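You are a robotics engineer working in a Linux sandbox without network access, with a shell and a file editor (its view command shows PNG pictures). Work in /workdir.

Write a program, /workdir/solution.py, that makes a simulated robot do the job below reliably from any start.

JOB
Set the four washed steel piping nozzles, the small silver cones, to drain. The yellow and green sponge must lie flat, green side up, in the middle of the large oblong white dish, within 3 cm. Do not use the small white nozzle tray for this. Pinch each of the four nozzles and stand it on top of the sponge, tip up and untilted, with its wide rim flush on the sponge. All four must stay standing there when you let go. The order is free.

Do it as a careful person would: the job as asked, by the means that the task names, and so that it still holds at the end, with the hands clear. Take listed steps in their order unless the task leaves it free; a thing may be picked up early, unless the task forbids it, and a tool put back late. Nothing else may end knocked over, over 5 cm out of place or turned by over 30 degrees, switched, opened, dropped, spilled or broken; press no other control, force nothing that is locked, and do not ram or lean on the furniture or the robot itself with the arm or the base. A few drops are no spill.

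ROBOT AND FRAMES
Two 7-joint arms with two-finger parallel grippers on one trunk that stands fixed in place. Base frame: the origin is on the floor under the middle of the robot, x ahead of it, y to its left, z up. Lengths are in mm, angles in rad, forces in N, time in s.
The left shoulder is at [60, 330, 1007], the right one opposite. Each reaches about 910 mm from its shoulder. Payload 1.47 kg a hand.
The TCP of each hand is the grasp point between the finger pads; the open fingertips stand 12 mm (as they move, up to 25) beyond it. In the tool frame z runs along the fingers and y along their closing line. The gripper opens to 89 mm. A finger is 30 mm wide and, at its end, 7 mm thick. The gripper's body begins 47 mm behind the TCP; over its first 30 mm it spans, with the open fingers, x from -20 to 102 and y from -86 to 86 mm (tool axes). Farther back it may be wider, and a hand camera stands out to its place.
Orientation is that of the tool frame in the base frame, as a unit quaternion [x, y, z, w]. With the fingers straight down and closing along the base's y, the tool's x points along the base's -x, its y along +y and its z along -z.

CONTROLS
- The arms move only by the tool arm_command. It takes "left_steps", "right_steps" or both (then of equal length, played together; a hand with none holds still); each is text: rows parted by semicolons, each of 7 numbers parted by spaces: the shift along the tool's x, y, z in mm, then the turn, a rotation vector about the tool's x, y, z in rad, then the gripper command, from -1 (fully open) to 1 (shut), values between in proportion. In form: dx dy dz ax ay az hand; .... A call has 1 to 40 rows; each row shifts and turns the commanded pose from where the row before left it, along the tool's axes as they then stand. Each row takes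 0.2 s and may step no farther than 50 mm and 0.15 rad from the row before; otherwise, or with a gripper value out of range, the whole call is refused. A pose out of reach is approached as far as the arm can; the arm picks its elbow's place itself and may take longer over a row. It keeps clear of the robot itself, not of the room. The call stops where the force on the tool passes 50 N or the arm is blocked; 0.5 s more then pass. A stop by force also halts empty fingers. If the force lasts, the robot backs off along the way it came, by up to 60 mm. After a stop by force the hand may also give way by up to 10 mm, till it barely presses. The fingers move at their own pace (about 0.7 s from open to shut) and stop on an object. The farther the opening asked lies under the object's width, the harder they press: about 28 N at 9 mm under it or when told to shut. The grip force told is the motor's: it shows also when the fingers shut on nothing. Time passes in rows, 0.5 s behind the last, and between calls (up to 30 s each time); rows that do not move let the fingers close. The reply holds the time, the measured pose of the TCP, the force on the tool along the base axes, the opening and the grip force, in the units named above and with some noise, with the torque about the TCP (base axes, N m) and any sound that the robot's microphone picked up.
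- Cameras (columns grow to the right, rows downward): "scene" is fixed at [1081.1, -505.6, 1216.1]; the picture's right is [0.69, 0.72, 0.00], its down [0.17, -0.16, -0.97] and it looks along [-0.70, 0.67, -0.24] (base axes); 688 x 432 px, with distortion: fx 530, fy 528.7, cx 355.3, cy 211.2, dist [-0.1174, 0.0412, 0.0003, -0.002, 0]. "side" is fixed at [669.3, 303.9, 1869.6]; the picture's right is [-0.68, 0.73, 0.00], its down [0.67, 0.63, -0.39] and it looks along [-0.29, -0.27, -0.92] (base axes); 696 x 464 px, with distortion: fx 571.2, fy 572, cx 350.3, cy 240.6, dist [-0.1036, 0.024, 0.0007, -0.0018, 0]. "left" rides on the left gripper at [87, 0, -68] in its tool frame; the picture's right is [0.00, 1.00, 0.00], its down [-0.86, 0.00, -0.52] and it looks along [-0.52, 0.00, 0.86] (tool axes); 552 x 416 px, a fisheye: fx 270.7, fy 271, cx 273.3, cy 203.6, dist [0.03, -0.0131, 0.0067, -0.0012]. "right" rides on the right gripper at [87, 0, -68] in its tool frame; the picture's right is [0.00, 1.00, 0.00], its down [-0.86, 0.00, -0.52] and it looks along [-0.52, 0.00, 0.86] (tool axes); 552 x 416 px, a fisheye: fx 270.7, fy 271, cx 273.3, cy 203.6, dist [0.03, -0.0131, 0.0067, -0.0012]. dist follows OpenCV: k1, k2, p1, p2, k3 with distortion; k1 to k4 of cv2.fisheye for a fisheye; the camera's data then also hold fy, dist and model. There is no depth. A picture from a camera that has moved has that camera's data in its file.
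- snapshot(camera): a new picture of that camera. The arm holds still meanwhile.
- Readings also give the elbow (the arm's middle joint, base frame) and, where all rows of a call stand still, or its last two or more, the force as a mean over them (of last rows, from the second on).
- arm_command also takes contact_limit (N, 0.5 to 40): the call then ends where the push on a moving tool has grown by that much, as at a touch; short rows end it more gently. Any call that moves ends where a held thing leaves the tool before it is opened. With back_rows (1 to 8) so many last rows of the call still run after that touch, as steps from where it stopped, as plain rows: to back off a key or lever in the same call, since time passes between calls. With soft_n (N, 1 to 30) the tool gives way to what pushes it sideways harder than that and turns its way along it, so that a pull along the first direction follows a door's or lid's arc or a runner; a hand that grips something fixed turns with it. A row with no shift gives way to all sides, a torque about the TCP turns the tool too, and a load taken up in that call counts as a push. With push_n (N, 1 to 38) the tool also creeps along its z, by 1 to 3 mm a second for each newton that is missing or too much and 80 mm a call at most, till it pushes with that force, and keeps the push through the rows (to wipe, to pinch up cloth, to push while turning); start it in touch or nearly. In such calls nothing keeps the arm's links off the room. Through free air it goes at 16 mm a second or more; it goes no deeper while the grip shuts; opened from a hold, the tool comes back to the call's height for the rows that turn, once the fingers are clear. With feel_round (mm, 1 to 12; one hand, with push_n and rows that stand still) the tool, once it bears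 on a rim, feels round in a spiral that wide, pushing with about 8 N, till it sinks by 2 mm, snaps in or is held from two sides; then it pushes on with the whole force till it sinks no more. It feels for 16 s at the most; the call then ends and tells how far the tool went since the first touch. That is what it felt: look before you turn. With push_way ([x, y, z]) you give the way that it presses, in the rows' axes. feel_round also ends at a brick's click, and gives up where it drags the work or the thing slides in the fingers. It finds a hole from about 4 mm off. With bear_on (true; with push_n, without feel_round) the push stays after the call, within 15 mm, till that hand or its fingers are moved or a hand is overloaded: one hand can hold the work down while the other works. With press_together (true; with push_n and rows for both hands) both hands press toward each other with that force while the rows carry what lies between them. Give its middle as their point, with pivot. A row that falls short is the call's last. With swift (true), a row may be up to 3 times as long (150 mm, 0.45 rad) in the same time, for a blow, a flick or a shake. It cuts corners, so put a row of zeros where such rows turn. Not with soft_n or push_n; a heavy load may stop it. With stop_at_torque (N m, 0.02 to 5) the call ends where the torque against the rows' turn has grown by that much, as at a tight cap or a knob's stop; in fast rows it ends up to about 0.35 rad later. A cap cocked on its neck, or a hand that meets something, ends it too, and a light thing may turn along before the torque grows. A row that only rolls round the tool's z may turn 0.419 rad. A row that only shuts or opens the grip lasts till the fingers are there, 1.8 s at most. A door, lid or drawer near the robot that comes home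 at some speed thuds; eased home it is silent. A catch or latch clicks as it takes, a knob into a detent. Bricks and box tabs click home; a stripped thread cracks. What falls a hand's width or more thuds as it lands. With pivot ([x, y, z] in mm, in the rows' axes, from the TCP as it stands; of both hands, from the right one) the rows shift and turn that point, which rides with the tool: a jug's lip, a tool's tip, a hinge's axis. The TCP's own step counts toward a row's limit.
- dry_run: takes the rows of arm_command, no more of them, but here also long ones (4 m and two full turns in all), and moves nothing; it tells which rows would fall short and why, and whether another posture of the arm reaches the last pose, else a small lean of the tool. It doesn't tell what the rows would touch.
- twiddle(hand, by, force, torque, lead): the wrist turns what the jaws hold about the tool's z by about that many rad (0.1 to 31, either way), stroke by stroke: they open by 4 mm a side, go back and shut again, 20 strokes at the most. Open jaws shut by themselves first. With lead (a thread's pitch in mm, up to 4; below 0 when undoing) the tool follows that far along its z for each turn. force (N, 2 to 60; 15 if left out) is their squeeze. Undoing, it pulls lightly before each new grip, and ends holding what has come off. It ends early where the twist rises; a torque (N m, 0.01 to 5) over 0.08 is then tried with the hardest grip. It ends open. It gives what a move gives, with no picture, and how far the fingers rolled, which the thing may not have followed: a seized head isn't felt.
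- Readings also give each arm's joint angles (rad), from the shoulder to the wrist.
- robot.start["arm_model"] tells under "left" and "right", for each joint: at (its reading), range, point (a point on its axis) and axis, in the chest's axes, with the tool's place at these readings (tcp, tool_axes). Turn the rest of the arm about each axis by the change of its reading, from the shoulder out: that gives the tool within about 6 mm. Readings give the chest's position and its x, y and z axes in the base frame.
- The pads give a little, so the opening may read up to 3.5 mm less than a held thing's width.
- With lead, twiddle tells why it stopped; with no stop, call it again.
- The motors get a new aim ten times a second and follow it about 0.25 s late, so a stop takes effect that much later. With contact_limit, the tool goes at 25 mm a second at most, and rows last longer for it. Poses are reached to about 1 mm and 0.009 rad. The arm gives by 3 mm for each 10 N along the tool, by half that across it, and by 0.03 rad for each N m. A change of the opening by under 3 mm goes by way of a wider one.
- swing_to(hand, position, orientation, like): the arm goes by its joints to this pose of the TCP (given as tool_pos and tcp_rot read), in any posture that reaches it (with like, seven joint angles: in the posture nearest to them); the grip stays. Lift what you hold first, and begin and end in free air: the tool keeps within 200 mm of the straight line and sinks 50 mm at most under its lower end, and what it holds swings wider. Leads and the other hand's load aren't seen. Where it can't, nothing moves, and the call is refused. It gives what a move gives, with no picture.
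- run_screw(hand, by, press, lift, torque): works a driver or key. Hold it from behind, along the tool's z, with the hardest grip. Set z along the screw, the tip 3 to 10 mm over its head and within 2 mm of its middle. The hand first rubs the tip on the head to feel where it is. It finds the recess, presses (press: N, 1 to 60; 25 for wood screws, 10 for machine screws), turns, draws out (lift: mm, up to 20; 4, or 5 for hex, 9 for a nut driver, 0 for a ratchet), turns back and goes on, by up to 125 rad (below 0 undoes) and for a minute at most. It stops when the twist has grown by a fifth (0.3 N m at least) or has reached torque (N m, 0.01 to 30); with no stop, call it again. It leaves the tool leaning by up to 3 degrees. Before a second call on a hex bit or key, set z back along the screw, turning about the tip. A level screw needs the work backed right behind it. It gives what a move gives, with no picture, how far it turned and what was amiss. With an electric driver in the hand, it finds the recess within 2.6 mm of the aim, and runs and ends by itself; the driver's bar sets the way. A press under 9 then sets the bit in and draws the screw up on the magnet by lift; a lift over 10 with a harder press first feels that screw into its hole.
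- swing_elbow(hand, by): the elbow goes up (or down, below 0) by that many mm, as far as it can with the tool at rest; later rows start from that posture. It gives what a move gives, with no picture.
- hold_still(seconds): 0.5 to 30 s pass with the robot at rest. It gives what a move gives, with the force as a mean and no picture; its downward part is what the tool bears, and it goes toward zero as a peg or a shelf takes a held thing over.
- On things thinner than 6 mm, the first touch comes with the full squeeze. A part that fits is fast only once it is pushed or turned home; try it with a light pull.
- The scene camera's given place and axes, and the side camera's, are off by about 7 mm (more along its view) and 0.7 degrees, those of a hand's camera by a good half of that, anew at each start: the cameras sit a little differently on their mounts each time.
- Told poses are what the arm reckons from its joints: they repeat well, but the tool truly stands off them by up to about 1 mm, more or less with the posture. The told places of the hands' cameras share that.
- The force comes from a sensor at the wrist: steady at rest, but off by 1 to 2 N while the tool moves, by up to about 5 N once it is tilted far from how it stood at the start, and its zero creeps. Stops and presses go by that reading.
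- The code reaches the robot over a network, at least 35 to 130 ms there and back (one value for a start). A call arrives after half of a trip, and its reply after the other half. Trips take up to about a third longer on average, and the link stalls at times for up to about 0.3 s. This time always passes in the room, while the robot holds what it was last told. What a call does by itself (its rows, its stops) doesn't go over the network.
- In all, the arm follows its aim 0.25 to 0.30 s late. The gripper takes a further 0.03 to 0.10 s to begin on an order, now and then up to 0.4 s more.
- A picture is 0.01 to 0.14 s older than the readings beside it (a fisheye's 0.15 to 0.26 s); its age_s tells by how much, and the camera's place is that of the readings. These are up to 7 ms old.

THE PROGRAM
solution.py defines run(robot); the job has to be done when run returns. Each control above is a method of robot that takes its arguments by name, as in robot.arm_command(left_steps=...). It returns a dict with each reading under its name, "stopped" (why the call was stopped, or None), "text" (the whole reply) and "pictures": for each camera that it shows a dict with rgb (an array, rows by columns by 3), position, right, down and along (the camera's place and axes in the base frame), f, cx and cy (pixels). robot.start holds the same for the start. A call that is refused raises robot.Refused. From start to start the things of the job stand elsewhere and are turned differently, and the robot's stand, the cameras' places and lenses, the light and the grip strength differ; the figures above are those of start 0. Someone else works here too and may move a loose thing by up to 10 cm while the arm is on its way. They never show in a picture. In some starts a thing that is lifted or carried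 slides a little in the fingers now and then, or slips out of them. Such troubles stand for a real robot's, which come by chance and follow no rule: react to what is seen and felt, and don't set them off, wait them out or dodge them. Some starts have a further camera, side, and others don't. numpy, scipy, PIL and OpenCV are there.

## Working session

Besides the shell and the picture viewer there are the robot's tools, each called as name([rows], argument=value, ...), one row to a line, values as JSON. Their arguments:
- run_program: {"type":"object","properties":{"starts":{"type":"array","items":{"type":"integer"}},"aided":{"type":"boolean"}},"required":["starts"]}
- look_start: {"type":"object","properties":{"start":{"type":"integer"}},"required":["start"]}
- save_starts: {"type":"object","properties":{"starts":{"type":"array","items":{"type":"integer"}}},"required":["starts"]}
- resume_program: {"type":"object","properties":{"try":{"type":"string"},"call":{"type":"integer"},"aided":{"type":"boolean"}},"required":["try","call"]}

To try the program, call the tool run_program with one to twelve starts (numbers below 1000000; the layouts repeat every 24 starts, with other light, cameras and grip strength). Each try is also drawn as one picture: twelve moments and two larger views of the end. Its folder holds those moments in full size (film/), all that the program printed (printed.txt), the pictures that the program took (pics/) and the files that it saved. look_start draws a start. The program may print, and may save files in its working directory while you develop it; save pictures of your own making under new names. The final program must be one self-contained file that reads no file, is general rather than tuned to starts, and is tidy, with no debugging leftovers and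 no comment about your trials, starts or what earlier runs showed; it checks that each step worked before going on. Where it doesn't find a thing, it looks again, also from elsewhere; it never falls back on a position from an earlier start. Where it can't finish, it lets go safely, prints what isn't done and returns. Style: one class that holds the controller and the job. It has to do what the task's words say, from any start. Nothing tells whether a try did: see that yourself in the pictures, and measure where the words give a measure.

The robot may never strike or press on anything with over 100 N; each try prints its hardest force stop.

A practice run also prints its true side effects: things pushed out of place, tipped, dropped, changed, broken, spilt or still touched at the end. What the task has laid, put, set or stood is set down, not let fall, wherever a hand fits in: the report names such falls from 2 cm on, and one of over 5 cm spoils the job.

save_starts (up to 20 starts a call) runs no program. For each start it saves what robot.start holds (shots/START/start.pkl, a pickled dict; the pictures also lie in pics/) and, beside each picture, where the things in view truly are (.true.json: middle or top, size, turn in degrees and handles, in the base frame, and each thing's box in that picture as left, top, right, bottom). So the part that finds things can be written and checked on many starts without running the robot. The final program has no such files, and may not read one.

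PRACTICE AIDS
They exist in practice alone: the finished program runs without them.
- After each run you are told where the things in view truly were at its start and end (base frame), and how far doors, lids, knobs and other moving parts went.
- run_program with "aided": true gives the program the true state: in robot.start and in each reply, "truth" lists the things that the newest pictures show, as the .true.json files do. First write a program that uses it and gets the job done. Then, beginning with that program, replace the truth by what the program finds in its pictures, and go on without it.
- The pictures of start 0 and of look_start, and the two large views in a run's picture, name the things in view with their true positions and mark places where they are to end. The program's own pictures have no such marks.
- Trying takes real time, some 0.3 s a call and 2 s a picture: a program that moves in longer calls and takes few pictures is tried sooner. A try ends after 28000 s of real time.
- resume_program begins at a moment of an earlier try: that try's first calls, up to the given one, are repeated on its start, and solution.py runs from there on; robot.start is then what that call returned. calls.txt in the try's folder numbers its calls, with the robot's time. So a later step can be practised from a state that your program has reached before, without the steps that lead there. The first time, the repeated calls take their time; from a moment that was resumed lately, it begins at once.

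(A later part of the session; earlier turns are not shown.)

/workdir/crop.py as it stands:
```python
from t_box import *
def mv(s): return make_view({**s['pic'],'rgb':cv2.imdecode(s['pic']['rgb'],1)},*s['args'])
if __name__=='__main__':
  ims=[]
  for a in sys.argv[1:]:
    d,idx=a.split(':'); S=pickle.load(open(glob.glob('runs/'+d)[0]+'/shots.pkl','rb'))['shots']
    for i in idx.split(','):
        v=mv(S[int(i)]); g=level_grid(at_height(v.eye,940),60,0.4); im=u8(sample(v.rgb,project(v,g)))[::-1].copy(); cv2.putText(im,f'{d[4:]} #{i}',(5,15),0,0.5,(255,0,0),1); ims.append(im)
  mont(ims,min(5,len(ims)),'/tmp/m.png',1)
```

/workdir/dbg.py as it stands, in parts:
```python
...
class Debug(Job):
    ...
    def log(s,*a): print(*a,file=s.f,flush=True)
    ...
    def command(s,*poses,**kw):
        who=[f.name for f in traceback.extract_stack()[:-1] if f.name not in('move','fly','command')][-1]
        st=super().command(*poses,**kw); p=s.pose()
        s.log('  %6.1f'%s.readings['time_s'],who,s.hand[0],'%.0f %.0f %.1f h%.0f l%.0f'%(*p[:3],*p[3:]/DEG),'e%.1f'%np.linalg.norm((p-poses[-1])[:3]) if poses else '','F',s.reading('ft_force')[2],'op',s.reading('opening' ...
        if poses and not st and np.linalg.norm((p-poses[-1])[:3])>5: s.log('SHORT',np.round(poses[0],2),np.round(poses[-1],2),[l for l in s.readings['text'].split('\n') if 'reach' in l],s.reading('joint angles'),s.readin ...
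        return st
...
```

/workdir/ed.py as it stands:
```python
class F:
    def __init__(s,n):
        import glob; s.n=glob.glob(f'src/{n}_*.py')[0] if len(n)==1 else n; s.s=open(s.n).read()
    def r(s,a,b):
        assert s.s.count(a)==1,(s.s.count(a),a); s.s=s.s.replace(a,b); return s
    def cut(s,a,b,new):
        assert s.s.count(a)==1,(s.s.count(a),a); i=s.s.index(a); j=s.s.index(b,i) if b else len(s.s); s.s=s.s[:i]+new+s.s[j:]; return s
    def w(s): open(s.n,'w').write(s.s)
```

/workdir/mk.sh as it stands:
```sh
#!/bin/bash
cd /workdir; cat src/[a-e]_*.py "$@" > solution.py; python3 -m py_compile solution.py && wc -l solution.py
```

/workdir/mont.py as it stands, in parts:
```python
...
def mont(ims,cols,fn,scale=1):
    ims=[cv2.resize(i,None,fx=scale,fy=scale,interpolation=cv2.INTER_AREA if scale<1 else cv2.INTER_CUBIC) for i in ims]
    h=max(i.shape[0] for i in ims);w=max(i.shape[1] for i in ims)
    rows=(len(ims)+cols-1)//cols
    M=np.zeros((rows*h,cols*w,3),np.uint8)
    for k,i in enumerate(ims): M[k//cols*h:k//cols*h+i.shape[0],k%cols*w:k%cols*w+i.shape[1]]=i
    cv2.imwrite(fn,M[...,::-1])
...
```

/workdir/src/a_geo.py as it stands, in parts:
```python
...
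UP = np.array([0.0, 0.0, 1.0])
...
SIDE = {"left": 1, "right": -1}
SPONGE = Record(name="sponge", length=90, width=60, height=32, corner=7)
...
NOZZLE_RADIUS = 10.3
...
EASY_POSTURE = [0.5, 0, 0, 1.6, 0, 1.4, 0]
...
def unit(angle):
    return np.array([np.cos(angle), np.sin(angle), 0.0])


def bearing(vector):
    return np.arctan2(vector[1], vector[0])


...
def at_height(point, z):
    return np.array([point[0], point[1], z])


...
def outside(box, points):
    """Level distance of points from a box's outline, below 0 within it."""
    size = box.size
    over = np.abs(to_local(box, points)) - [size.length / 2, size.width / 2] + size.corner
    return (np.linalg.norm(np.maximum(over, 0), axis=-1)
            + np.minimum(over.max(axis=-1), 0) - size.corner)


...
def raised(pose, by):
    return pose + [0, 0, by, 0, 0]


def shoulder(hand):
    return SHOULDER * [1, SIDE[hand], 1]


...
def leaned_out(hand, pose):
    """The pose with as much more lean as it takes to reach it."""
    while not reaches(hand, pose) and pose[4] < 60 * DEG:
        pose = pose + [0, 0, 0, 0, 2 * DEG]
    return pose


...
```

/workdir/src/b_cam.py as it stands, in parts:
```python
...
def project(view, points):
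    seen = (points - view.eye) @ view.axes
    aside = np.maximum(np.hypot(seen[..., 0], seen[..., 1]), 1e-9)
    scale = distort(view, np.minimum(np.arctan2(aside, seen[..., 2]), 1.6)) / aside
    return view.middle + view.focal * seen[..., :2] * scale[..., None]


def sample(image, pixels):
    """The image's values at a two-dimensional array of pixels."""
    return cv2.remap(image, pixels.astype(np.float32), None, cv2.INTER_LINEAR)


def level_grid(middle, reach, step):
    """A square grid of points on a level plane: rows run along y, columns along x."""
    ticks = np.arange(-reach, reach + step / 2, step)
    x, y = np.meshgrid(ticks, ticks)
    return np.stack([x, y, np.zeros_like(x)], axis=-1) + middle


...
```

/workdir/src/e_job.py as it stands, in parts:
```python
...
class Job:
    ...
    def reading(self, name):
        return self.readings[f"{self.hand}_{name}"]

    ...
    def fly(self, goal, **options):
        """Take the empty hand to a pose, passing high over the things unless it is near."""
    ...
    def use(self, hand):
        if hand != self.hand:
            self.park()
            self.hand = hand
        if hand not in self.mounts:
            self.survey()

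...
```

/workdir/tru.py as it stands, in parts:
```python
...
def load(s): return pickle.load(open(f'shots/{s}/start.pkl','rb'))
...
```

```bash
cd /workdir && cat > /tmp/q.py <<'E'
import re,glob,collections
R=collections.defaultdict(list)
for f in sorted(glob.glob('runs/01[89]*/log.txt')+glob.glob('runs/02[0-3]*/log.txt')):
    last=None
    for l in open(f):
        m=re.match(r' +[\d.]+ (\w+) ([lr]) (-?\d+) (-?\d+) ([\d.]+) h(-?\d+) l(-?\d+).* J(-?[\d.]+),(-?[\d.]+),(-?[\d.]+)',l)
        if not m: continue
        c=(m[1],m[2],*map(float,m.groups()[2:]))
        if last and last[1]==c[1] and last[0]!='untwist':
            if c[0]=='carry' and last[8]<0.05: R['carry',c[1]].append('%.1f,%.1f>%.1f,%.1f'%(*last[8:],*c[8:]))
            elif abs(c[9]-last[9])>0.8: R[c[0],c[1]].append('%.1f,%.1f>%.1f,%.1f(h%+.0f)'%(*last[8:],*c[8:],c[5]-last[5]))
        last=c
for k,v in R.items(): print(k,len(v),*sorted(set(v))[:26])
E
python3 /tmp/q.py
```

```text
('carry', 'l') 25 -0.1,-0.1>0.9,-0.1 -0.2,-0.1>0.2,-0.2 -0.2,-0.4>0.2,-0.8 -0.2,0.2>0.8,0.4 -0.2,0.5>0.1,0.0 -0.3,-0.1>-0.1,-0.2 -0.3,-0.1>0.2,-0.4 -0.3,-0.1>0.2,-0.5 -0.3,-0.2>0.7,0.0 -0.4,-0.7>-0.2,-0.7 -0.4,-1.0>0.5,-1.1 -0.4,0.6>0.1,0.2 -0.5,-0.5>0.4,-0.6 -0.6,0.4>-0.1,0.2 -0.6,0.7>-0.1,0.2 -0.6,1.8>-0.5,1.8 0.0,-0.3>-0.1,0.1 0.0,-0.4>0.3,-0.6 0.0,0.6>0.1,0.4
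('carry', 'r') 16 -0.0,-0.1>0.8,0.2 -0.0,0.2>0.8,0.5 -0.0,0.7>0.9,0.8 -0.1,-0.1>0.8,0.2 -0.3,-1.8>-1.1,-1.6 -0.7,-1.9>-1.1,-1.6 -1.1,-1.6>-1.1,-1.6 -1.1,-1.6>-1.2,-1.6 -1.2,-1.6>-1.2,-1.6 0.0,-0.5>0.9,-0.6 0.0,-0.8>0.6,-0.6 0.0,0.0>0.6,0.1 0.0,0.4>0.8,0.5
('look', 'l') 3 -0.2,0.5>-0.1,-0.6(h-9) -0.5,0.7>-0.3,2.1(h-31) -1.2,-0.5>-0.3,-2.0(h-14)
('untwist', 'l') 2 -0.1,0.8>-0.2,-0.1(h-44) 0.4,-1.4>0.3,-2.3(h-8)
('scatter', 'l') 1 0.5,0.2>0.5,1.3(h-20)
('take', 'l') 1 -0.3,0.9>-0.5,1.8(h+83)
('park', 'l') 1 0.2,0.7>-0.5,-0.4(h-138)
('take', 'r') 2 -0.2,-0.9>-0.7,-1.9(h+118) -0.4,-0.5>-0.2,-1.7(h+84)
('untwist', 'r') 1 0.6,-1.2>0.5,-2.2(h+8)
```

```bash
cd /workdir && python3 - <<'E'
from ed import F
e=F('e')
e.cut("    def untwist(self):","    def use(self, hand):",'''    def rise(self, z, speed):
        """Go up to the height z, veering away from the shoulder's stop if the arm is near it."""
        pose, turn = self.pose(), self.reading("joint angles")[0]
        veer = (abs(turn) > 2.9) * 0.5 * unit(bearing(pose[:3] - shoulder(self.hand)) - np.sign(turn) * np.pi / 2)
        if pose[2] < z:
            self.command(leaned_out(self.hand, pose + (z - pose[2]) * np.r_[UP + veer, 0, 0]), speed=speed)

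    def untwist(self):
        """Undo the winding of the shoulder's joints against each other, which runs them into their stops."""
        if abs(self.reading("joint angles")[2]) > 0.7:
            self.rise(self.counter + 220, 150)
            with suppress(self.robot.Refused):
                if self.pose()[2] > self.counter + 150:
                    self.readings = self.robot.swing_to(hand=self.hand, position=self.reading("tool_pos"),
                                                        orientation=self.reading("tcp_rot"), like=EASY_POSTURE)

''')
e.r('''        self.fly(above, opening=grip.open, speed=120, rest=1)
''','''        self.fly(above, opening=grip.open, speed=120)
        self.untwist()
        self.fly(above, speed=120, rest=1)
''')
e.r('''            self.command(raised(self.pose(), z - self.pose()[2]), raised(home, z - home[2]), speed=80)
''','''            self.rise(z, 80)
            self.command(raised(home, z - home[2]), speed=80)
''')
e.r("            self.command(raised(self.pose(), self.counter + 115 - self.pose()[2]), speed=60)\n","            self.rise(self.counter + 115, 60)\n")
e.r('''        side, views = SIDE[self.hand], []
''','''        side, views = SIDE[self.hand], []
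        if self.counter:
            self.untwist()
''') if 0 else None
e.w()
F('d').r("and all(abs(outside(box, tip.base)) > NOZZLE_RADIUS for box in boxes[1:])","and all(abs(outside(box, tip.base)) > (6 if box.size is SPONGE else 10) for box in boxes)").w()
E
./mk.sh dbg.py; grep -h "survey" runs/023_start{2,3,5,9}/log.txt | awk '{print $3,$(NF)}' | tr '\n' ' '
```

```text
1230 solution.py
l J0.5,0.0,-0.2 l J0.7,0.0,-0.0 l J0.6,0.2,-0.1 l J1.0,-0.4,-0.5 l J0.9,0.0,-0.2 r J0.8,0.1,-0.5 r J0.9,0.0,-0.3 r J0.9,0.2,-0.5 r J1.2,-0.5,-0.7 r J1.2,0.0,-0.5 l J0.1,0.0,0.2 l J0.3,0.0,0.4 l J0.3,0.2,0.3 l J0.8,-0.4,-0.2 l J0.5,0.0,0.2 r J0.9,0.0,-0.6 r J1.0,0.0,-0.4 r J1.0,0.3,-0.6 r J1.3,-0.5,-0.8 r J1.3,0.0,-0.7 l J1.0,0.0,-0.7 l J1.1,0.0,-0.5 l J1.1,0.3,-0.8 l J1.5,-0.6,-0.9 l J1.5,0.0,-0.8 l J0.7,0.0,-0.3 l J0.8,0.0,-0.2 l J0.7,0.2,-0.3 l J1.1,-0.5,-0.6 l J1.0,0.0,-0.4 
```

run_program(starts=[2,18,19,22,23,50,54,59,68,69,49,48], aided=true)

```text
start 2: the program ran to its end; ended at 267 s after 146 calls; force stops 0; side effects: none; picture: runs/025_start2/film.png
truly, at the start (base frame, mm): sponge middle [505.0, -132.0, 926.0]; coaster tray top [574.0, 181.0, 914.0], turned -147.0 degrees; star nozzle middle [713.0, -100.0, 931.0], turned 135.0 degrees; round nozzle middle [692.0, -79.0, 931.0], turned 135.0 degrees; leaf nozzle middle [670.0, -58.0, 931.0], turned 135.0 degrees; fluted nozzle middle [649.0, -37.0, 931.0], turned 135.0 degrees; white dish middle [574.0, 181.0, 920.0], turned -147.0 degrees; nozzle tray middle [681.0, -69.0, 920.0], turned 135.0 degrees; top kitchen unit drawer middle [647.0, 26.0, 788.0], slid to 0.0 (shut 0.0, open 475.0)
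truly, at the end (base frame, mm): sponge middle [568.0, 175.0, 930.0]; coaster tray top [574.0, 181.0, 914.0], turned -147.0 degrees; star nozzle middle [559.0, 145.0, 963.0], turned -116.0 degrees; round nozzle middle [553.0, 177.0, 963.0], turned -162.0 degrees; leaf nozzle middle [583.0, 171.0, 963.0], turned -116.0 degrees; fluted nozzle middle [575.0, 203.0, 963.0], turned -133.0 degrees
truly, parts that move: top kitchen unit drawer slides from 0 (shut) to 475 (open) mm: 0 at the start, 0 to 0 on the way, 0 at the end; second kitchen unit drawer slides from 0 (shut) to 475 (open) mm: 0 at the start, 0 to 0 on the way, 0 at the end
The four nozzles drain on the sponge.

start 18: the program ran to its end; ended at 1071 s after 661 calls; force stops 0; side effects: nozzle round tipped; picture: runs/025_start18/film.png
truly, at the start (base frame, mm): sponge middle [434.0, -37.0, 926.0]; coaster tray top [595.0, 165.0, 914.0], turned 75.0 degrees; star nozzle middle [667.0, -146.0, 931.0], turned 135.0 degrees; round nozzle middle [646.0, -125.0, 931.0], turned 135.0 degrees; leaf nozzle middle [624.0, -104.0, 931.0], turned 135.0 degrees; fluted nozzle middle [603.0, -83.0, 931.0], turned 135.0 degrees; nozzle tray middle [635.0, -115.0, 920.0], turned 135.0 degrees; white dish middle [595.0, 165.0, 920.0], turned 75.0 degrees
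truly, at the end (base frame, mm): sponge middle [589.0, 160.0, 930.0]; coaster tray top [595.0, 165.0, 914.0], turned 75.0 degrees; star nozzle middle [573.0, 163.0, 963.0], turned 148.0 degrees; round nozzle middle [560.0, 96.0, 920.0], turned -11.0 degrees; leaf nozzle middle [605.0, 158.0, 963.0], turned -119.0 degrees; fluted nozzle middle [600.0, 190.0, 963.0], turned -135.0 degrees
truly, parts that move: top kitchen unit drawer slides from 0 (shut) to 475 (open) mm: 0 at the start, 0 to 0 on the way, 0 at the end; second kitchen unit drawer slides from 0 (shut) to 475 (open) mm: 0 at the start, 0 to 0 on the way, 0 at the end
Looking again, as nothing is between the fingers.
Looking again, as the right hand has no room or reach for a grip.
Looking again, as nothing is between the fingers.
Looking again, as the left hand has no room or reach for a grip.
Looking again, as the right hand has no room or reach for a grip.
Looking again, as the left hand has no room or reach for a grip.
Looking again, as nothing is between the fingers.
Looking again, as nothing is between the fingers.
Not done: 1 of the nozzles do not stand on the sponge.

start 19: the program ran to its end; ended at 543 s after 314 calls; force stops 0; side effects: none; picture: runs/025_start19/film.png
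truly, at the start (base frame, mm): sponge middle [453.0, 15.0, 926.0]; coaster tray top [617.0, 274.0, 914.0], turned -168.0 degrees; star nozzle middle [603.0, -94.0, 931.0], turned 135.0 degrees; round nozzle middle [582.0, -73.0, 931.0], turned 135.0 degrees; leaf nozzle middle [561.0, -52.0, 931.0], turned 135.0 degrees; fluted nozzle middle [540.0, -30.0, 931.0], turned 135.0 degrees; nozzle tray middle [571.0, -62.0, 920.0], turned 135.0 degrees; white dish middle [617.0, 274.0, 920.0], turned -168.0 degrees
truly, at the end (base frame, mm): sponge middle [618.0, 273.0, 930.0]; coaster tray top [617.0, 274.0, 914.0], turned -168.0 degrees; star nozzle middle [590.0, 260.0, 963.0], turned -139.0 degrees; round nozzle middle [627.0, 258.0, 963.0], turned -93.0 degrees; leaf nozzle middle [611.0, 286.0, 963.0], turned 58.0 degrees; fluted nozzle middle [646.0, 285.0, 963.0], turned 34.0 degrees
truly, parts that move: top kitchen unit drawer slides from 0 (shut) to 475 (open) mm: 0 at the start, 0 to 0 on the way, 0 at the end; second kitchen unit drawer slides from 0 (shut) to 475 (open) mm: 0 at the start, 0 to 0 on the way, 0 at the end; third kitchen unit drawer slides from 0 (shut) to 475 (open) mm: 0 at the start, 0 to 0 on the way, 0 at the end
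Looking again, as nothing is between the fingers.
Looking again, as nothing is between the fingers.
Looking again, as nothing is between the fingers.
The four nozzles drain on the sponge.

start 22: the program ran to its end; ended at 232 s after 133 calls; force stops 0; side effects: none; picture: runs/025_start22/film.png
truly, at the start (base frame, mm): sponge middle [381.0, 28.0, 926.0]; coaster tray top [605.0, 272.0, 914.0], turned -148.0 degrees; star nozzle middle [523.0, -84.0, 931.0], turned 135.0 degrees; round nozzle middle [501.0, -63.0, 931.0], turned 135.0 degrees; leaf nozzle middle [480.0, -42.0, 931.0], turned 135.0 degrees; fluted nozzle middle [459.0, -21.0, 931.0], turned 135.0 degrees; nozzle tray middle [491.0, -52.0, 920.0], turned 135.0 degrees; white dish middle [605.0, 272.0, 920.0], turned -148.0 degrees
truly, at the end (base frame, mm): sponge middle [607.0, 272.0, 930.0]; coaster tray top [605.0, 272.0, 914.0], turned -148.0 degrees; star nozzle middle [578.0, 264.0, 963.0], turned -164.0 degrees; round nozzle middle [613.0, 256.0, 963.0], turned -103.0 degrees; leaf nozzle middle [602.0, 286.0, 963.0], turned -179.0 degrees; fluted nozzle middle [637.0, 278.0, 963.0], turned -178.0 degrees
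truly, parts that move: top kitchen unit drawer slides from 0 (shut) to 475 (open) mm: 0 at the start, 0 to 0 on the way, 0 at the end; second kitchen unit drawer slides from 0 (shut) to 475 (open) mm: 0 at the start, 0 to 0 on the way, 0 at the end
The four nozzles drain on the sponge.

start 23: the program ran to its end; ended at 236 s after 135 calls; force stops 0; side effects: none; picture: runs/025_start23/film.png
truly, at the start (base frame, mm): sponge middle [315.0, 8.0, 926.0]; coaster tray top [655.0, 272.0, 914.0], turned 41.0 degrees; star nozzle middle [631.0, -112.0, 931.0], turned 135.0 degrees; round nozzle middle [610.0, -91.0, 931.0], turned 135.0 degrees; leaf nozzle middle [588.0, -69.0, 931.0], turned 135.0 degrees; fluted nozzle middle [567.0, -48.0, 931.0], turned 135.0 degrees; nozzle tray middle [599.0, -80.0, 920.0], turned 135.0 degrees; white dish middle [655.0, 272.0, 920.0], turned 41.0 degrees
truly, at the end (base frame, mm): sponge middle [654.0, 270.0, 930.0]; coaster tray top [655.0, 272.0, 914.0], turned 41.0 degrees; star nozzle middle [625.0, 256.0, 963.0], turned -154.0 degrees; round nozzle middle [661.0, 253.0, 963.0], turned -93.0 degrees; leaf nozzle middle [644.0, 281.0, 963.0], turned 177.0 degrees; fluted nozzle middle [680.0, 280.0, 963.0], turned 178.0 degrees
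truly, parts that move: top kitchen unit drawer slides from 0 (shut) to 475 (open) mm: 0 at the start, 0 to 0 on the way, 0 at the end; second kitchen unit drawer slides from 0 (shut) to 475 (open) mm: 0 at the start, 0 to 0 on the way, 0 at the end
The four nozzles drain on the sponge.

start 50: the program ran to its end; ended at 315 s after 182 calls; force stops 0; side effects: none; picture: runs/025_start50/film.png
truly, at the start (base frame, mm): sponge middle [505.0, -132.0, 926.0]; coaster tray top [574.0, 181.0, 914.0], turned -147.0 degrees; star nozzle middle [713.0, -100.0, 931.0], turned 135.0 degrees; round nozzle middle [692.0, -79.0, 931.0], turned 135.0 degrees; leaf nozzle middle [670.0, -58.0, 931.0], turned 135.0 degrees; fluted nozzle middle [649.0, -37.0, 931.0], turned 135.0 degrees; white dish middle [574.0, 181.0, 920.0], turned -147.0 degrees; nozzle tray middle [681.0, -69.0, 920.0], turned 135.0 degrees
truly, at the end (base frame, mm): sponge middle [569.0, 176.0, 930.0]; coaster tray top [574.0, 181.0, 914.0], turned -147.0 degrees; star nozzle middle [561.0, 145.0, 963.0], turned -118.0 degrees; round nozzle middle [586.0, 174.0, 963.0], turned -117.0 degrees; leaf nozzle middle [578.0, 203.0, 963.0], turned -147.0 degrees; fluted nozzle middle [555.0, 180.0, 963.0], turned 140.0 degrees
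truly, parts that move: top kitchen unit drawer slides from 0 (shut) to 475 (open) mm: 0 at the start, 0 to 0 on the way, 0 at the end; second kitchen unit drawer slides from 0 (shut) to 475 (open) mm: 0 at the start, 0 to 0 on the way, 0 at the end
Looking again, as nothing is between the fingers.
Looking again, as nothing is between the fingers.
The four nozzles drain on the sponge.

start 54: the program ran to its end; ended at 257 s after 145 calls; force stops 0; side effects: none; picture: runs/025_start54/film.png
truly, at the start (base frame, mm): sponge middle [554.0, -54.0, 926.0]; coaster tray top [787.0, 193.0, 914.0], turned -128.0 degrees; star nozzle middle [689.0, -180.0, 931.0], turned 135.0 degrees; round nozzle middle [668.0, -158.0, 931.0], turned 135.0 degrees; leaf nozzle middle [646.0, -137.0, 931.0], turned 135.0 degrees; fluted nozzle middle [625.0, -116.0, 931.0], turned 135.0 degrees; nozzle tray middle [657.0, -148.0, 920.0], turned 135.0 degrees
truly, at the end (base frame, mm): sponge middle [778.0, 193.0, 930.0]; coaster tray top [787.0, 193.0, 914.0], turned -128.0 degrees; star nozzle middle [750.0, 199.0, 963.0], turned 172.0 degrees; round nozzle middle [776.0, 177.0, 963.0], turned -145.0 degrees; leaf nozzle middle [779.0, 210.0, 963.0], turned 173.0 degrees; fluted nozzle middle [808.0, 188.0, 963.0], turned 172.0 degrees
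truly, parts that move: top kitchen unit drawer slides from 0 (shut) to 475 (open) mm: 0 at the start, 0 to 0 on the way, 0 at the end; second kitchen unit drawer slides from 0 (shut) to 475 (open) mm: 0 at the start, 0 to 0 on the way, 0 at the end
Looking again, as the nozzle tray is not to be seen.
The four nozzles drain on the sponge.

start 59: the program ran to its end; ended at 977 s after 631 calls; force stops 0; side effects: nozzle round tipped; picture: runs/025_start59/film.png
truly, at the start (base frame, mm): sponge middle [408.0, 128.0, 926.0]; coaster tray top [695.0, -101.0, 916.0], turned -61.0 degrees; star nozzle middle [544.0, -198.0, 931.0], turned 135.0 degrees; round nozzle middle [523.0, -177.0, 931.0], turned 135.0 degrees; leaf nozzle middle [502.0, -156.0, 931.0], turned 135.0 degrees; fluted nozzle middle [481.0, -134.0, 931.0], turned 135.0 degrees; nozzle tray middle [513.0, -166.0, 920.0], turned 135.0 degrees; white dish middle [695.0, -101.0, 922.0], turned -61.0 degrees
truly, at the end (base frame, mm): sponge middle [680.0, -90.0, 932.0]; coaster tray top [695.0, -101.0, 916.0], turned -61.0 degrees; star nozzle middle [679.0, -73.0, 964.0], turned 117.0 degrees; round nozzle middle [569.0, -134.0, 916.0], turned -152.0 degrees; leaf nozzle middle [684.0, -104.0, 965.0], turned 163.0 degrees; fluted nozzle middle [712.0, -92.0, 965.0], turned 149.0 degrees
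truly, parts that move: top kitchen unit drawer slides from 0 (shut) to 475 (open) mm: 0 at the start, 0 to 0 on the way, 0 at the end; second kitchen unit drawer slides from 0 (shut) to 475 (open) mm: 0 at the start, 0 to 0 on the way, 0 at the end; tap spout turns from 0 (shut) to 60 (open) degrees: 0 at the start, 0 to 0 on the way, 0 at the end; tap lever turns from 0 (shut) to 40 (open) degrees: -0 at the start, -0 to -0 on the way, -0 at the end
Looking again, as nothing is between the fingers.
Looking again, as nothing is between the fingers.
Looking again, as the left hand did not arrive: stopped in row 8 (left hand): the force on the tool changed by as much as was asked; the commanded pose now lies on the row's line, as far along as the tool got.
Looking again, as nothing is between the fingers.
Looking again, as the left hand did not arrive: stopped in row 9 (left hand): the force on the tool changed by as much as was asked; the commanded pose now lies on the row's line, as far along as the tool got.
Looking again, as nothing is between the fingers.
Looking again, as nothing is between the fingers.
Looking again, as nothing is between the fingers.
Not done: 1 of the nozzles do not stand on the sponge.

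start 68: the program ran to its end; ended at 217 s after 133 calls; force stops 0; side effects: none; picture: runs/025_start68/film.png
truly, at the start (base frame, mm): sponge middle [458.0, 28.0, 926.0]; coaster tray top [808.0, 6.0, 916.0], turned -59.0 degrees; star nozzle middle [663.0, -79.0, 931.0], turned 135.0 degrees; round nozzle middle [642.0, -58.0, 931.0], turned 135.0 degrees; leaf nozzle middle [621.0, -37.0, 931.0], turned 135.0 degrees; fluted nozzle middle [600.0, -16.0, 931.0], turned 135.0 degrees; nozzle tray middle [631.0, -47.0, 920.0], turned 135.0 degrees
truly, at the end (base frame, mm): sponge middle [796.0, 12.0, 932.0]; coaster tray top [808.0, 6.0, 916.0], turned -59.0 degrees; star nozzle middle [766.0, 14.0, 964.0], turned 166.0 degrees; round nozzle middle [795.0, 29.0, 964.0], turned 123.0 degrees; leaf nozzle middle [799.0, -3.0, 965.0], turned 151.0 degrees; fluted nozzle middle [828.0, 12.0, 965.0], turned 150.0 degrees
truly, parts that move: top kitchen unit drawer slides from 0 (shut) to 475 (open) mm: 0 at the start, 0 to 0 on the way, 0 at the end; tap spout turns from 0 (shut) to 60 (open) degrees: 0 at the start, 0 to 0 on the way, 0 at the end; second kitchen unit drawer slides from 0 (shut) to 475 (open) mm: 0 at the start, 0 to 0 on the way, 0 at the end
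The four nozzles drain on the sponge.

start 69: the program ran to its end; ended at 279 s after 165 calls; force stops 0; side effects: none; picture: runs/025_start69/film.png
truly, at the start (base frame, mm): sponge middle [529.0, 143.0, 926.0]; coaster tray top [733.0, -72.0, 914.0], turned 138.0 degrees; star nozzle middle [641.0, -173.0, 931.0], turned 135.0 degrees; round nozzle middle [619.0, -151.0, 931.0], turned 135.0 degrees; leaf nozzle middle [598.0, -130.0, 931.0], turned 135.0 degrees; fluted nozzle middle [577.0, -109.0, 931.0], turned 135.0 degrees; nozzle tray middle [609.0, -141.0, 920.0], turned 135.0 degrees
truly, at the end (base frame, mm): sponge middle [726.0, -74.0, 930.0]; coaster tray top [733.0, -72.0, 914.0], turned 138.0 degrees; star nozzle middle [718.0, -103.0, 963.0], turned -117.0 degrees; round nozzle middle [711.0, -71.0, 963.0], turned -177.0 degrees; leaf nozzle middle [742.0, -76.0, 963.0], turned -132.0 degrees; fluted nozzle middle [736.0, -45.0, 963.0], turned -162.0 degrees
truly, parts that move: top kitchen unit drawer slides from 0 (shut) to 475 (open) mm: 0 at the start, 0 to 0 on the way, 0 at the end; second kitchen unit drawer slides from 0 (shut) to 475 (open) mm: 0 at the start, 0 to 0 on the way, 0 at the end
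Looking again, as nothing is between the fingers.
The four nozzles drain on the sponge.

start 49: the program ran to its end; ended at 251 s after 144 calls; force stops 0; side effects: none; picture: runs/025_start49/film.png
truly, at the start (base frame, mm): sponge middle [511.0, -23.0, 926.0]; coaster tray top [701.0, 98.0, 914.0], turned 94.0 degrees; star nozzle middle [735.0, -226.0, 931.0], turned 135.0 degrees; round nozzle middle [714.0, -205.0, 931.0], turned 135.0 degrees; leaf nozzle middle [693.0, -184.0, 931.0], turned 135.0 degrees; fluted nozzle middle [672.0, -163.0, 931.0], turned 135.0 degrees; white dish middle [701.0, 98.0, 920.0], turned 94.0 degrees; nozzle tray middle [704.0, -194.0, 920.0], turned 135.0 degrees
truly, at the end (base frame, mm): sponge middle [692.0, 90.0, 930.0]; coaster tray top [701.0, 98.0, 914.0], turned 94.0 degrees; star nozzle middle [666.0, 75.0, 963.0], turned -146.0 degrees; round nozzle middle [702.0, 77.0, 963.0], turned 179.0 degrees; leaf nozzle middle [681.0, 102.0, 963.0], turned -161.0 degrees; fluted nozzle middle [718.0, 105.0, 963.0], turned -146.0 degrees
truly, parts that move: top kitchen unit drawer slides from 0 (shut) to 475 (open) mm: 0 at the start, 0 to 0 on the way, 0 at the end
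The four nozzles drain on the sponge.

start 48: the program ran to its end; ended at 223 s after 133 calls; force stops 0; side effects: none; picture: runs/025_start48/film.png
truly, at the start (base frame, mm): sponge middle [447.0, 255.0, 926.0]; coaster tray top [702.0, 11.0, 914.0], turned 131.0 degrees; star nozzle middle [556.0, -116.0, 931.0], turned 135.0 degrees; round nozzle middle [535.0, -95.0, 931.0], turned 135.0 degrees; leaf nozzle middle [513.0, -74.0, 931.0], turned 135.0 degrees; fluted nozzle middle [492.0, -52.0, 931.0], turned 135.0 degrees; nozzle tray middle [524.0, -84.0, 920.0], turned 135.0 degrees; white dish middle [702.0, 11.0, 920.0], turned 131.0 degrees
truly, at the end (base frame, mm): sponge middle [698.0, 12.0, 930.0]; coaster tray top [702.0, 11.0, 914.0], turned 131.0 degrees; star nozzle middle [668.0, 15.0, 963.0], turned 176.0 degrees; round nozzle middle [697.0, -5.0, 963.0], turned 176.0 degrees; leaf nozzle middle [699.0, 27.0, 963.0], turned 161.0 degrees; fluted nozzle middle [729.0, 6.0, 963.0], turned 160.0 degrees
truly, parts that move: top kitchen unit drawer slides from 0 (shut) to 475 (open) mm: 0 at the start, 0 to 0 on the way, 0 at the end; second kitchen unit drawer slides from 0 (shut) to 475 (open) mm: 0 at the start, 0 to 0 on the way, 0 at the end; tap spout turns from 0 (shut) to 60 (open) degrees: 0 at the start, 0 to 0 on the way, 0 at the end
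The four nozzles drain on the sponge.
```

```bash
cd /workdir && cat > lg3.sh <<'E'
#!/bin/bash
for d in runs/$1; do echo == $d; sed -n "$(($(grep -n -m1 TROUBLE $d/log.txt | cut -d: -f1)-1)),\$p" $d/log.txt | grep "PLAN\|TROUBLE\|nozzles on.*L\|Error\|strays.*\[(\|('" | sed 's/ cost / /g; s/ F [-0-9.]* op/ op/; s/J[-0-9.,]*//; s/stopped in row [0-9]* ([a-z ]*)://; s/  */ /g; s/\.[0-9],/,/g' | cut -c1-${2:-150} | head -${3:-60}; done
E
chmod +x lg3.sh; ./lg3.sh 025_start18; ./lg3.sh 025_start59
```

```text
== runs/025_start18
 199.3 carry r 544 90 981.3 h15 l9 e71.6 op 10.5 0.1 the held ('round no', [563, 96, 931], 61)
TROUBLE nothing is between the fingers
 strays #47 [544. 90.] (225, 125) [([559, 96, 914.2], 'L36', 0.52)]
 strays #51 [560. 96.] (185, 50) [([560, 95, 914.2], 'L36', 0.6)]
TROUBLE the right hand has no room or reach for a grip
 strays #60 [560. 96.] (225, 125) [([558, 96, 914.2], 'L36', 0.49)]
 strays #64 [559. 96.] (185, 50) [([559, 96, 914.2], 'L36', 0.59)]
PLAN lean 22 off [-0.5 0. 36.2] pick 1.2 tw -7 place 0.0 tw 3 lean 22 0.2s
 299.8 carry l 631 -88 977.8 h-42 l22 e264.2 op 8.5 0.1 the held t ('star noz', [663, -136, 931], 0)
TROUBLE nothing is between the fingers
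 strays #74 [560. 96.] (225, 125) [([559, 95, 914.2], 'L36', 0.52)]
 strays #78 [559. 96.] (185, 50) [([559, 96, 914.2], 'L36', 0.59)]
PLAN lean 18 off [-3. 0. 34.2] pick 0.2 tw -7 place 0.1 tw -12 lean 18 0.1s
 357.0 carry l 565 166 995.6 h-30 l18 e0.5 op 16.7 16.7 ('star noz', [573, 162, 979], 0)
 358.7 lower l 564 166 984.0 h-30 l18 e0.7 op 16.7 17.3 ('star noz', [572, 162, 968], 0)
 359.9 lower l 564 166 979.7 h-30 l18 e0.8 op 16.7 17.0 ('star noz', [572, 162, 964], 1)
 strays #90 [560. 96.] (225, 125) [([559, 96, 914.2], 'L36', 0.53)]
 strays #94 [560. 96.] (185, 50) [([559, 95, 914.2], 'L36', 0.61)]
TROUBLE the left hand has no room or reach for a grip
 strays #103 [559. 96.] (225, 125) [([559, 96, 914.2], 'L36', 0.53)]
 strays #107 [560. 96.] (185, 50) [([559, 95, 914.2], 'L36', 0.63)]
PLAN lean 0 off [ 0. 0. 24.3] pick 0.1 tw -5 place 0.1 tw -6 lean 0 0.0s
 454.2 roll_clear r 549 87 960.3 h36 l0 e5.5 op 0.0 22.8 the forc ('round no', [563, 96, 930], 68)
 455.9 roll_clear r 539 103 960.4 h36 l0 e0.8 op 0.0 22.7 ('round no', [560, 96, 920], 103) ('leaf noz', [605, 158, 963], 0) ('fluted n', [600, 190, 9
 strays #116 [560. 96.] (225, 125) [([560, 104, 914.2], 'L30', 0.33)]
 strays #120 [560. 104.] (185, 50) [([555, 102, 914.2], 'L-150', 0.37)]
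TROUBLE the right hand has no room or reach for a grip
 strays #133 [571. 163.] (225, 125) [([536, 276, 910.2], 'L-42', 0.24)]
 strays #153 [470. 132.] (225, 125) [([554, 104, 914.2], 'L-150', 0.31)]
 strays #157 [555. 105.] (185, 50) [([557, 104, 914.2], 'L30', 0.24)]
TROUBLE the left hand has no room or reach for a grip
 strays #166 [557. 104.] (225, 125) [([555, 103, 914.2], 'L-150', 0.35)]
 strays #170 [556. 103.] (185, 50) [([557, 103, 914.2], 'L30', 0.39)]
 strays #226 [629. 291.] (225, 125) [([511, 249, 910.2], 'L138', 0.1)]
 strays #238 [760. -80.] (225, 125) [([794, -190, 910.2], 'L54', 0.26)]
 strays #242 [ 794. -191.] (185, 50) [([766, -228, 910.2], 'L48', 0.28)]
 strays #246 [ 601. -239.] (225, 125) [([712, -272, 910.2], 'L-144', 0.26)]
 strays #250 [ 712. -273.] (185, 50) [([718, -289, 910.2], 'L42', 0.24)]
PLAN lean 0 off [ 0. 15.2 26.2] pick 1.2 tw -40 place 0.5 tw 4 lean 0 0.3s
TROUBLE nothing is between the fingers
 strays #259 [558. 103.] (225, 125) [([557, 103, 914.2], 'L-150', 0.37)]
 strays #263 [557. 104.] (185, 50) [([558, 103, 914.2], 'L30', 0.38)]
PLAN lean 0 off [ 0. 0. 24.3] pick 0.1 tw 4 place 0.1 tw 2 lean 0 0.0s
 strays #272 [559. 104.] (225, 125) [([559, 103, 914.2], 'L36', 0.35)]
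 strays #276 [560. 103.] (185, 50) [([559, 103, 914.2], 'L30', 0.41)]
 strays #280 [ 716. -288.] (225, 125) [([716, -319, 910.2], 'L132', 0.26)]
 strays #284 [ 717. -319.] (185, 50) [([721, -319, 910.2], 'L-48', 0.31), ([756, -325, 910.2], 'L-54', 0.26)]
PLAN lean 0 off [ 0. -15.2 26.2] pick 0.6 tw 29 place 0.5 tw 3 lean 0 0.5s
TROUBLE nothing is between the fingers
== runs/025_start59
 135.8 carry l 670 -102 998.0 h-17 l18 e1.2 op 10.2 0.2 the held ('leaf noz', [684, -104, 965], 1)
TROUBLE nothing is between the fingers
PLAN lean 10 off [ 2.6 0. 33.2] pick 0.0 tw 3 place 3.4 tw -14 lean 14 0.2s
 160.6 take l 516 -169 946.2 h-45 l10 op 16.0 10.8 ('round no', [525, -176, 931], 0)
 163.1 carry l 553 -139 978.4 h-45 l11 e140.0 op 11.5 0.0 the held t ('round no', [577, -132, 919], 96)
TROUBLE nothing is between the fingers
 164.3 recover l 552 -139 978.3 h-45 l11 op 27.5 0.1 ('round no', [576, -133, 916], 103)
 strays #40 [ 553. -139.] (225, 125) [([575, -131, 910.6], 'L42', 0.11)]
 strays #48 [ 572. -144.] (225, 125) [([576, -131, 910.6], 'L42', 0.16)]
 strays #52 [ 577. -131.] (185, 50) [([576, -131, 910.6], 'L42', 0.27)]
PLAN lean 10 off [-0.8 15.9 28.8] pick 24.3 tw -6 place 0.5 tw -4 lean 10 0.2s
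TROUBLE the left hand did not arrive: the force on the tool changed by as much as was asked; the commanded pose now lies on the row's line, as far alo
 strays #61 [ 576. -131.] (225, 125) [([575, -131, 910.6], 'L42', 0.22)]
 strays #65 [ 576. -132.] (185, 50) [([575, -131, 910.6], 'L42', 0.24)]
PLAN lean 10 off [ 2.6 0. 33.2] pick 2.2 tw 3 place 3.4 tw -13 lean 14 0.1s
 276.6 carry l 610 -120 979.5 h-45 l12 e71.5 op 12.2 0.0 the held ('star noz', [591, -150, 927], 0)
TROUBLE nothing is between the fingers
 strays #75 [ 576. -131.] (225, 125) [([590, -151, 910.6], 'U', 0.64)]
 strays #79 [ 591. -151.] (185, 50) [([576, -132, 910.6], 'L42', 0.3), ([589, -150, 910.6], 'U', 0.82)]
 strays #83 [ 610. -120.] (225, 125) [([576, -132, 910.6], 'L42', 0.35)]
 strays #87 [ 576. -132.] (185, 50) [([576, -131, 910.6], 'L42', 0.26)]
PLAN lean 10 off [-7.6 0. 45.5] pick 0.2 tw 12 place 5.4 tw -29 lean 18 0.3s
 348.0 carry l 675 -67 1007.4 h-61 l18 e1.1 op 12.2 16.2 ('star noz', [679, -71, 978], 7)
 349.5 lower l 674 -66 998.3 h-61 l18 e0.4 op 12.2 16.4 ('star noz', [678, -71, 968], 7)
 352.0 let_go l 674 -67 998.0 h-62 l18 op 21.1 0.1 ('star noz', [679, -73, 964], 1)
 strays #99 [ 576. -132.] (225, 125) [([576, -131, 910.6], 'L42', 0.22)]
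 strays #103 [ 576. -132.] (185, 50) [([575, -131, 910.6], 'L42', 0.25)]
PLAN lean 10 off [ 7.9 15.9 30.3] pick 23.0 tw -6 place 0.5 tw -4 lean 10 0.2s
TROUBLE the left hand did not arrive: the force on the tool changed by as much as was asked; the commanded pose now lies on the row's line, as far alo
 strays #112 [ 576. -131.] (225, 125) [([576, -131, 910.6], 'L42', 0.17)]
 strays #116 [ 576. -132.] (185, 50) [([575, -131, 910.6], 'L42', 0.25)]
PLAN lean 10 off [ 0. 0. 24.3] pick 0.0 tw -5 place 0.0 tw -5 lean 10 0.0s
 441.6 roll_clear l 551 -124 953.5 h-48 l10 e0.4 op 0.0 19.2 ('round no', [574, -129, 916], 103)
 strays #125 [ 576. -132.] (225, 125) [([575, -128, 910.6], 'L36', 0.25)]
 strays #129 [ 575. -128.] (185, 50) [([574, -127, 910.6], 'L36', 0.28)]
PLAN lean 10 off [ 0. 0. 24.3] pick 0.0 tw 4 place 0.0 tw 3 lean 10 0.0s
 490.8 roll_clear l 550 -117 954.4 h-39 l10 e0.6 op 0.0 19.7 ('round no', [573, -126, 916], 103)
 strays #138 [ 574. -127.] (225, 125) [([573, -124, 910.6], 'L24', 0.22)]
 strays #142 [ 573. -125.] (185, 50) [([572, -124, 910.6], 'L24', 0.26)]
PLAN lean 0 off [ 9. 0. 24.3] pick 0.0 tw 7 place 0.0 tw 6 lean 0 0.0s
 538.4 roll_clear l 546 -108 953.6 h-36 l-0 e0.5 op 0.0 20.3 ('round no', [570, -120, 917], 103)
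 539.8 roll_clear l 546 -107 993.5 h-36 l0 e0.3 op 0.0 19.8 ('round no', [571, -122, 916], 103)
 strays #151 [ 573. -124.] (225, 125) [([570, -121, 910.6], 'L18', 0.24)]
 strays #155 [ 570. -121.] (185, 50) [([569, -121, 910.6], 'L18', 0.26)]
PLAN lean 0 off [12. 15.9 26.3] pick 6.0 tw -31 place 0.5 tw -4 lean 0 0.4s
 585.2 take l 565 -110 936.7 h-72 l0 op 30.1 0.0 ('round no', [571, -126, 916], 103)
TROUBLE nothing is between the fingers
 strays #164 [ 570. -121.] (225, 125) [([571, -124, 910.6], 'L0', 0.16)]
 strays #168 [ 571. -124.] (185, 50) [([571, -124, 910.6], 'L0', 0.28)]
PLAN lean 0 off [12. 12.4 26.7] pick 1.2 tw -37 place 0.5 tw 9 lean 0 0.1s
TROUBLE nothing is between the fingers
 635.7 recover l 564 -110 937.2 h-78 l0 op 27.5 0.0 ('round no', [571, -127, 916], 103)
 strays #177 [ 572. -124.] (225, 125) [([571, -125, 910.6], 'L-6', 0.23)]
 strays #181 [ 572. -126.] (185, 50) [([572, -125, 910.6], 'L-6', 0.29)]
 strays #197 [ 632. -122.] (225, 125) [([676, -235, 910.6], 'L-132', 0.32)]
 strays #205 [ 636. -131.] (225, 125) [([673, -239, 910.6], 'L-132', 0.25)]
 strays #225 [ 603. -257.] (225, 125) [([719, -251, 910.6], 'L60', 0.26)]
 strays #229 [ 719. -251.] (185, 50) [([729, -287, 910.6], 'L-54', 0.31), ([686, -249, 910.6], 'L42', 0.29)]
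PLAN lean 0 off [12. 12.4 26.7] pick 1.4 tw -43 place 0.5 tw 9 lean 0 0.3s
 960.9 take l 566 -111 936.7 h-84 l-0 op 24.3 0.1 ('round no', [569, -134, 916], 103)
```

```bash
cd /workdir && cat > crop2.py <<'E'
from crop import *
ims=[]
for a in sys.argv[1:]:
    d,idx,c=a.split(':'); S=pickle.load(open(glob.glob('runs/'+d)[0]+'/shots.pkl','rb'))['shots']; c=[float(x) for x in c.split(',')]
    for i in idx.split(','):
        v=mv(S[int(i)]); g=level_grid(at_height(c,922),45,0.36); im=u8(sample(v.rgb,project(v,g)))[::-1].copy(); cv2.putText(im,f'{d[4:]} #{i}',(5,15),0,0.5,(255,0,0),1); ims.append(im)
mont(ims,min(4,len(ims)),'/tmp/m.png',1)
E
python3 crop2.py 025_start18:48,49,50,51,117,118,119,120:560,96 025_start59:49,50,51,52:576,-133; grep -B3 -A1 "TROUBLE" runs/025_start54/log.txt | cut -c1-150
```

```text
   notice #4 dish (array([788.2, 194.2, 929.2]), np.float64(52.0)) 2.3s
   notice #4 nozzle tray False 2.2s
   notice #4 sponge (array([554.9, -53.3, 941.2]), np.float64(75.1)) 0.3s
TROUBLE the nozzle tray is not to be seen
    31.3 park l 299 470 1249.5 h-100 l-0 e1.4 F -0.2 op 88.8 0.0 J1.6,-1.1,-0.5 
```

View /tmp/m.png

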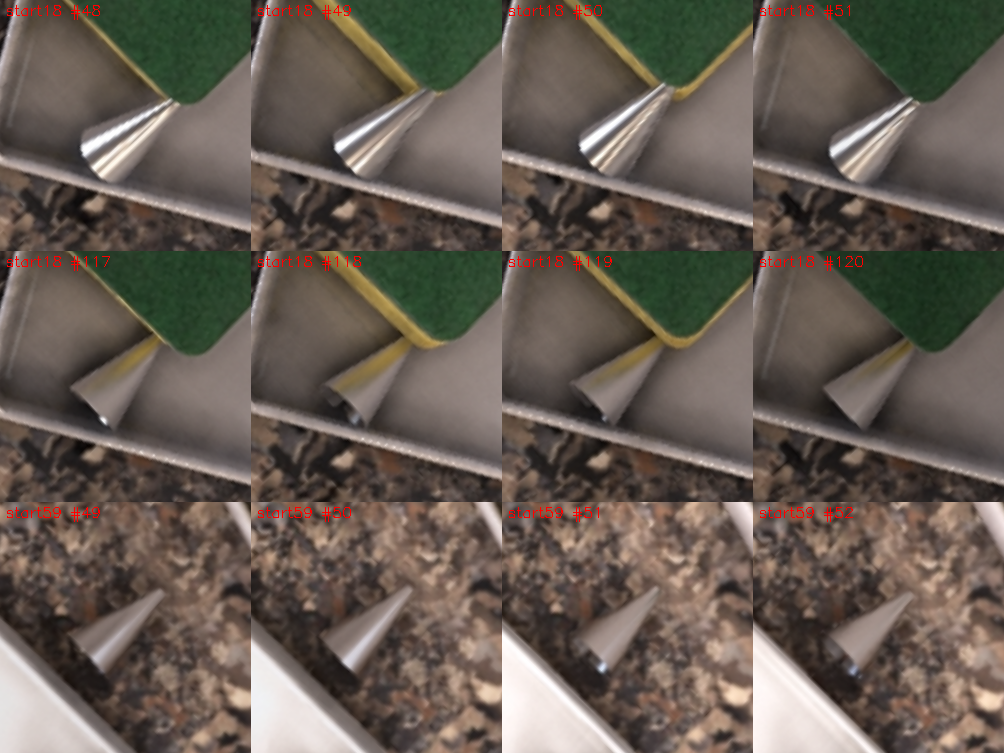

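```bash
cd /workdir && cat sets.py | head -30; grep -h -A1 " take .*  F" runs/02[35]*/log.txt | grep -v "^--" | awk '{for(i=1;i<=NF;i++) if($i=="op"){o=$(i+1);f=$(i+2)}; if($2=="take"){a=o;af=f} else if($2=="carry" && a<25){ if(f<0.7) d=d sprintf(" %.0f",af); else if(a-o>1) s=s sprintf(" %.1f/%.0f",a-o,af); else n=n sprintf(" %.0f",af)}} END{print "dropped, force:",d; print "slid:",s; print "fine:",n}'; grep -ho "NOZZLE_TAPER \* height),$\|^ *[0-9.]*, 1[0-9], lean, shift, over)" runs/0*_start0/solution.py | sort | uniq -c; python3 - <<'E'
import pickle
S=pickle.load(open('/workdir/runs/022_start9/shots.pkl','rb'))['shots']; print(S[-1]['T']['fluted nozzle'])
E
```

```text
from t_box import *
G=pickle.load(open('sets.pkl','rb'))
def views(g): return [make_view({**s['pic'],'rgb':cv2.imdecode(s['pic']['rgb'],1)},*s['args']) for s in g.shots]
for g in G:
    g.boxes=[tbox(g.T,s) for s in (SPONGE,DISH,TRAY)]
    g.gr=[n for n in g.N if all(outside(b,n[2])>0 for b in g.boxes) and apart(n[2],g.c)<125]
dropped, force:  16 14 14 14 12 19 16 12 10 12 20 17 13 11 13 16
slid:  1.2/13 2.8/16 1.9/17
fine:  18 17 14 16 18 16 14 20 19 14 14 17 16 16 23 16 15 14 16 17 13 14 13 16 16 16 15 16 12 13 15 16 17 14 14 16 13 11 14 15 14 27 17 16 20 28 17 17 20 21 18 21 11 12 9 13 13 28 24 20 28 24 17 24 15 12 10 14 16 15 13 16 16 16 17 17 19 16 28 19 17 17 14 17 16 17 18 21 17 28 17 14 16
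      2                      5.5, 10, lean, shift, over)
      2 NOZZLE_TAPER * height),
{'name': 'fluted nozzle', 'centre': [526.0, 44.0, 922.0], 'size': [22.0, 21.0, 34.0], 'yaw': -137.0, 'tilt': 99, 'foot_top_z': [904.0, 939.0]}
```

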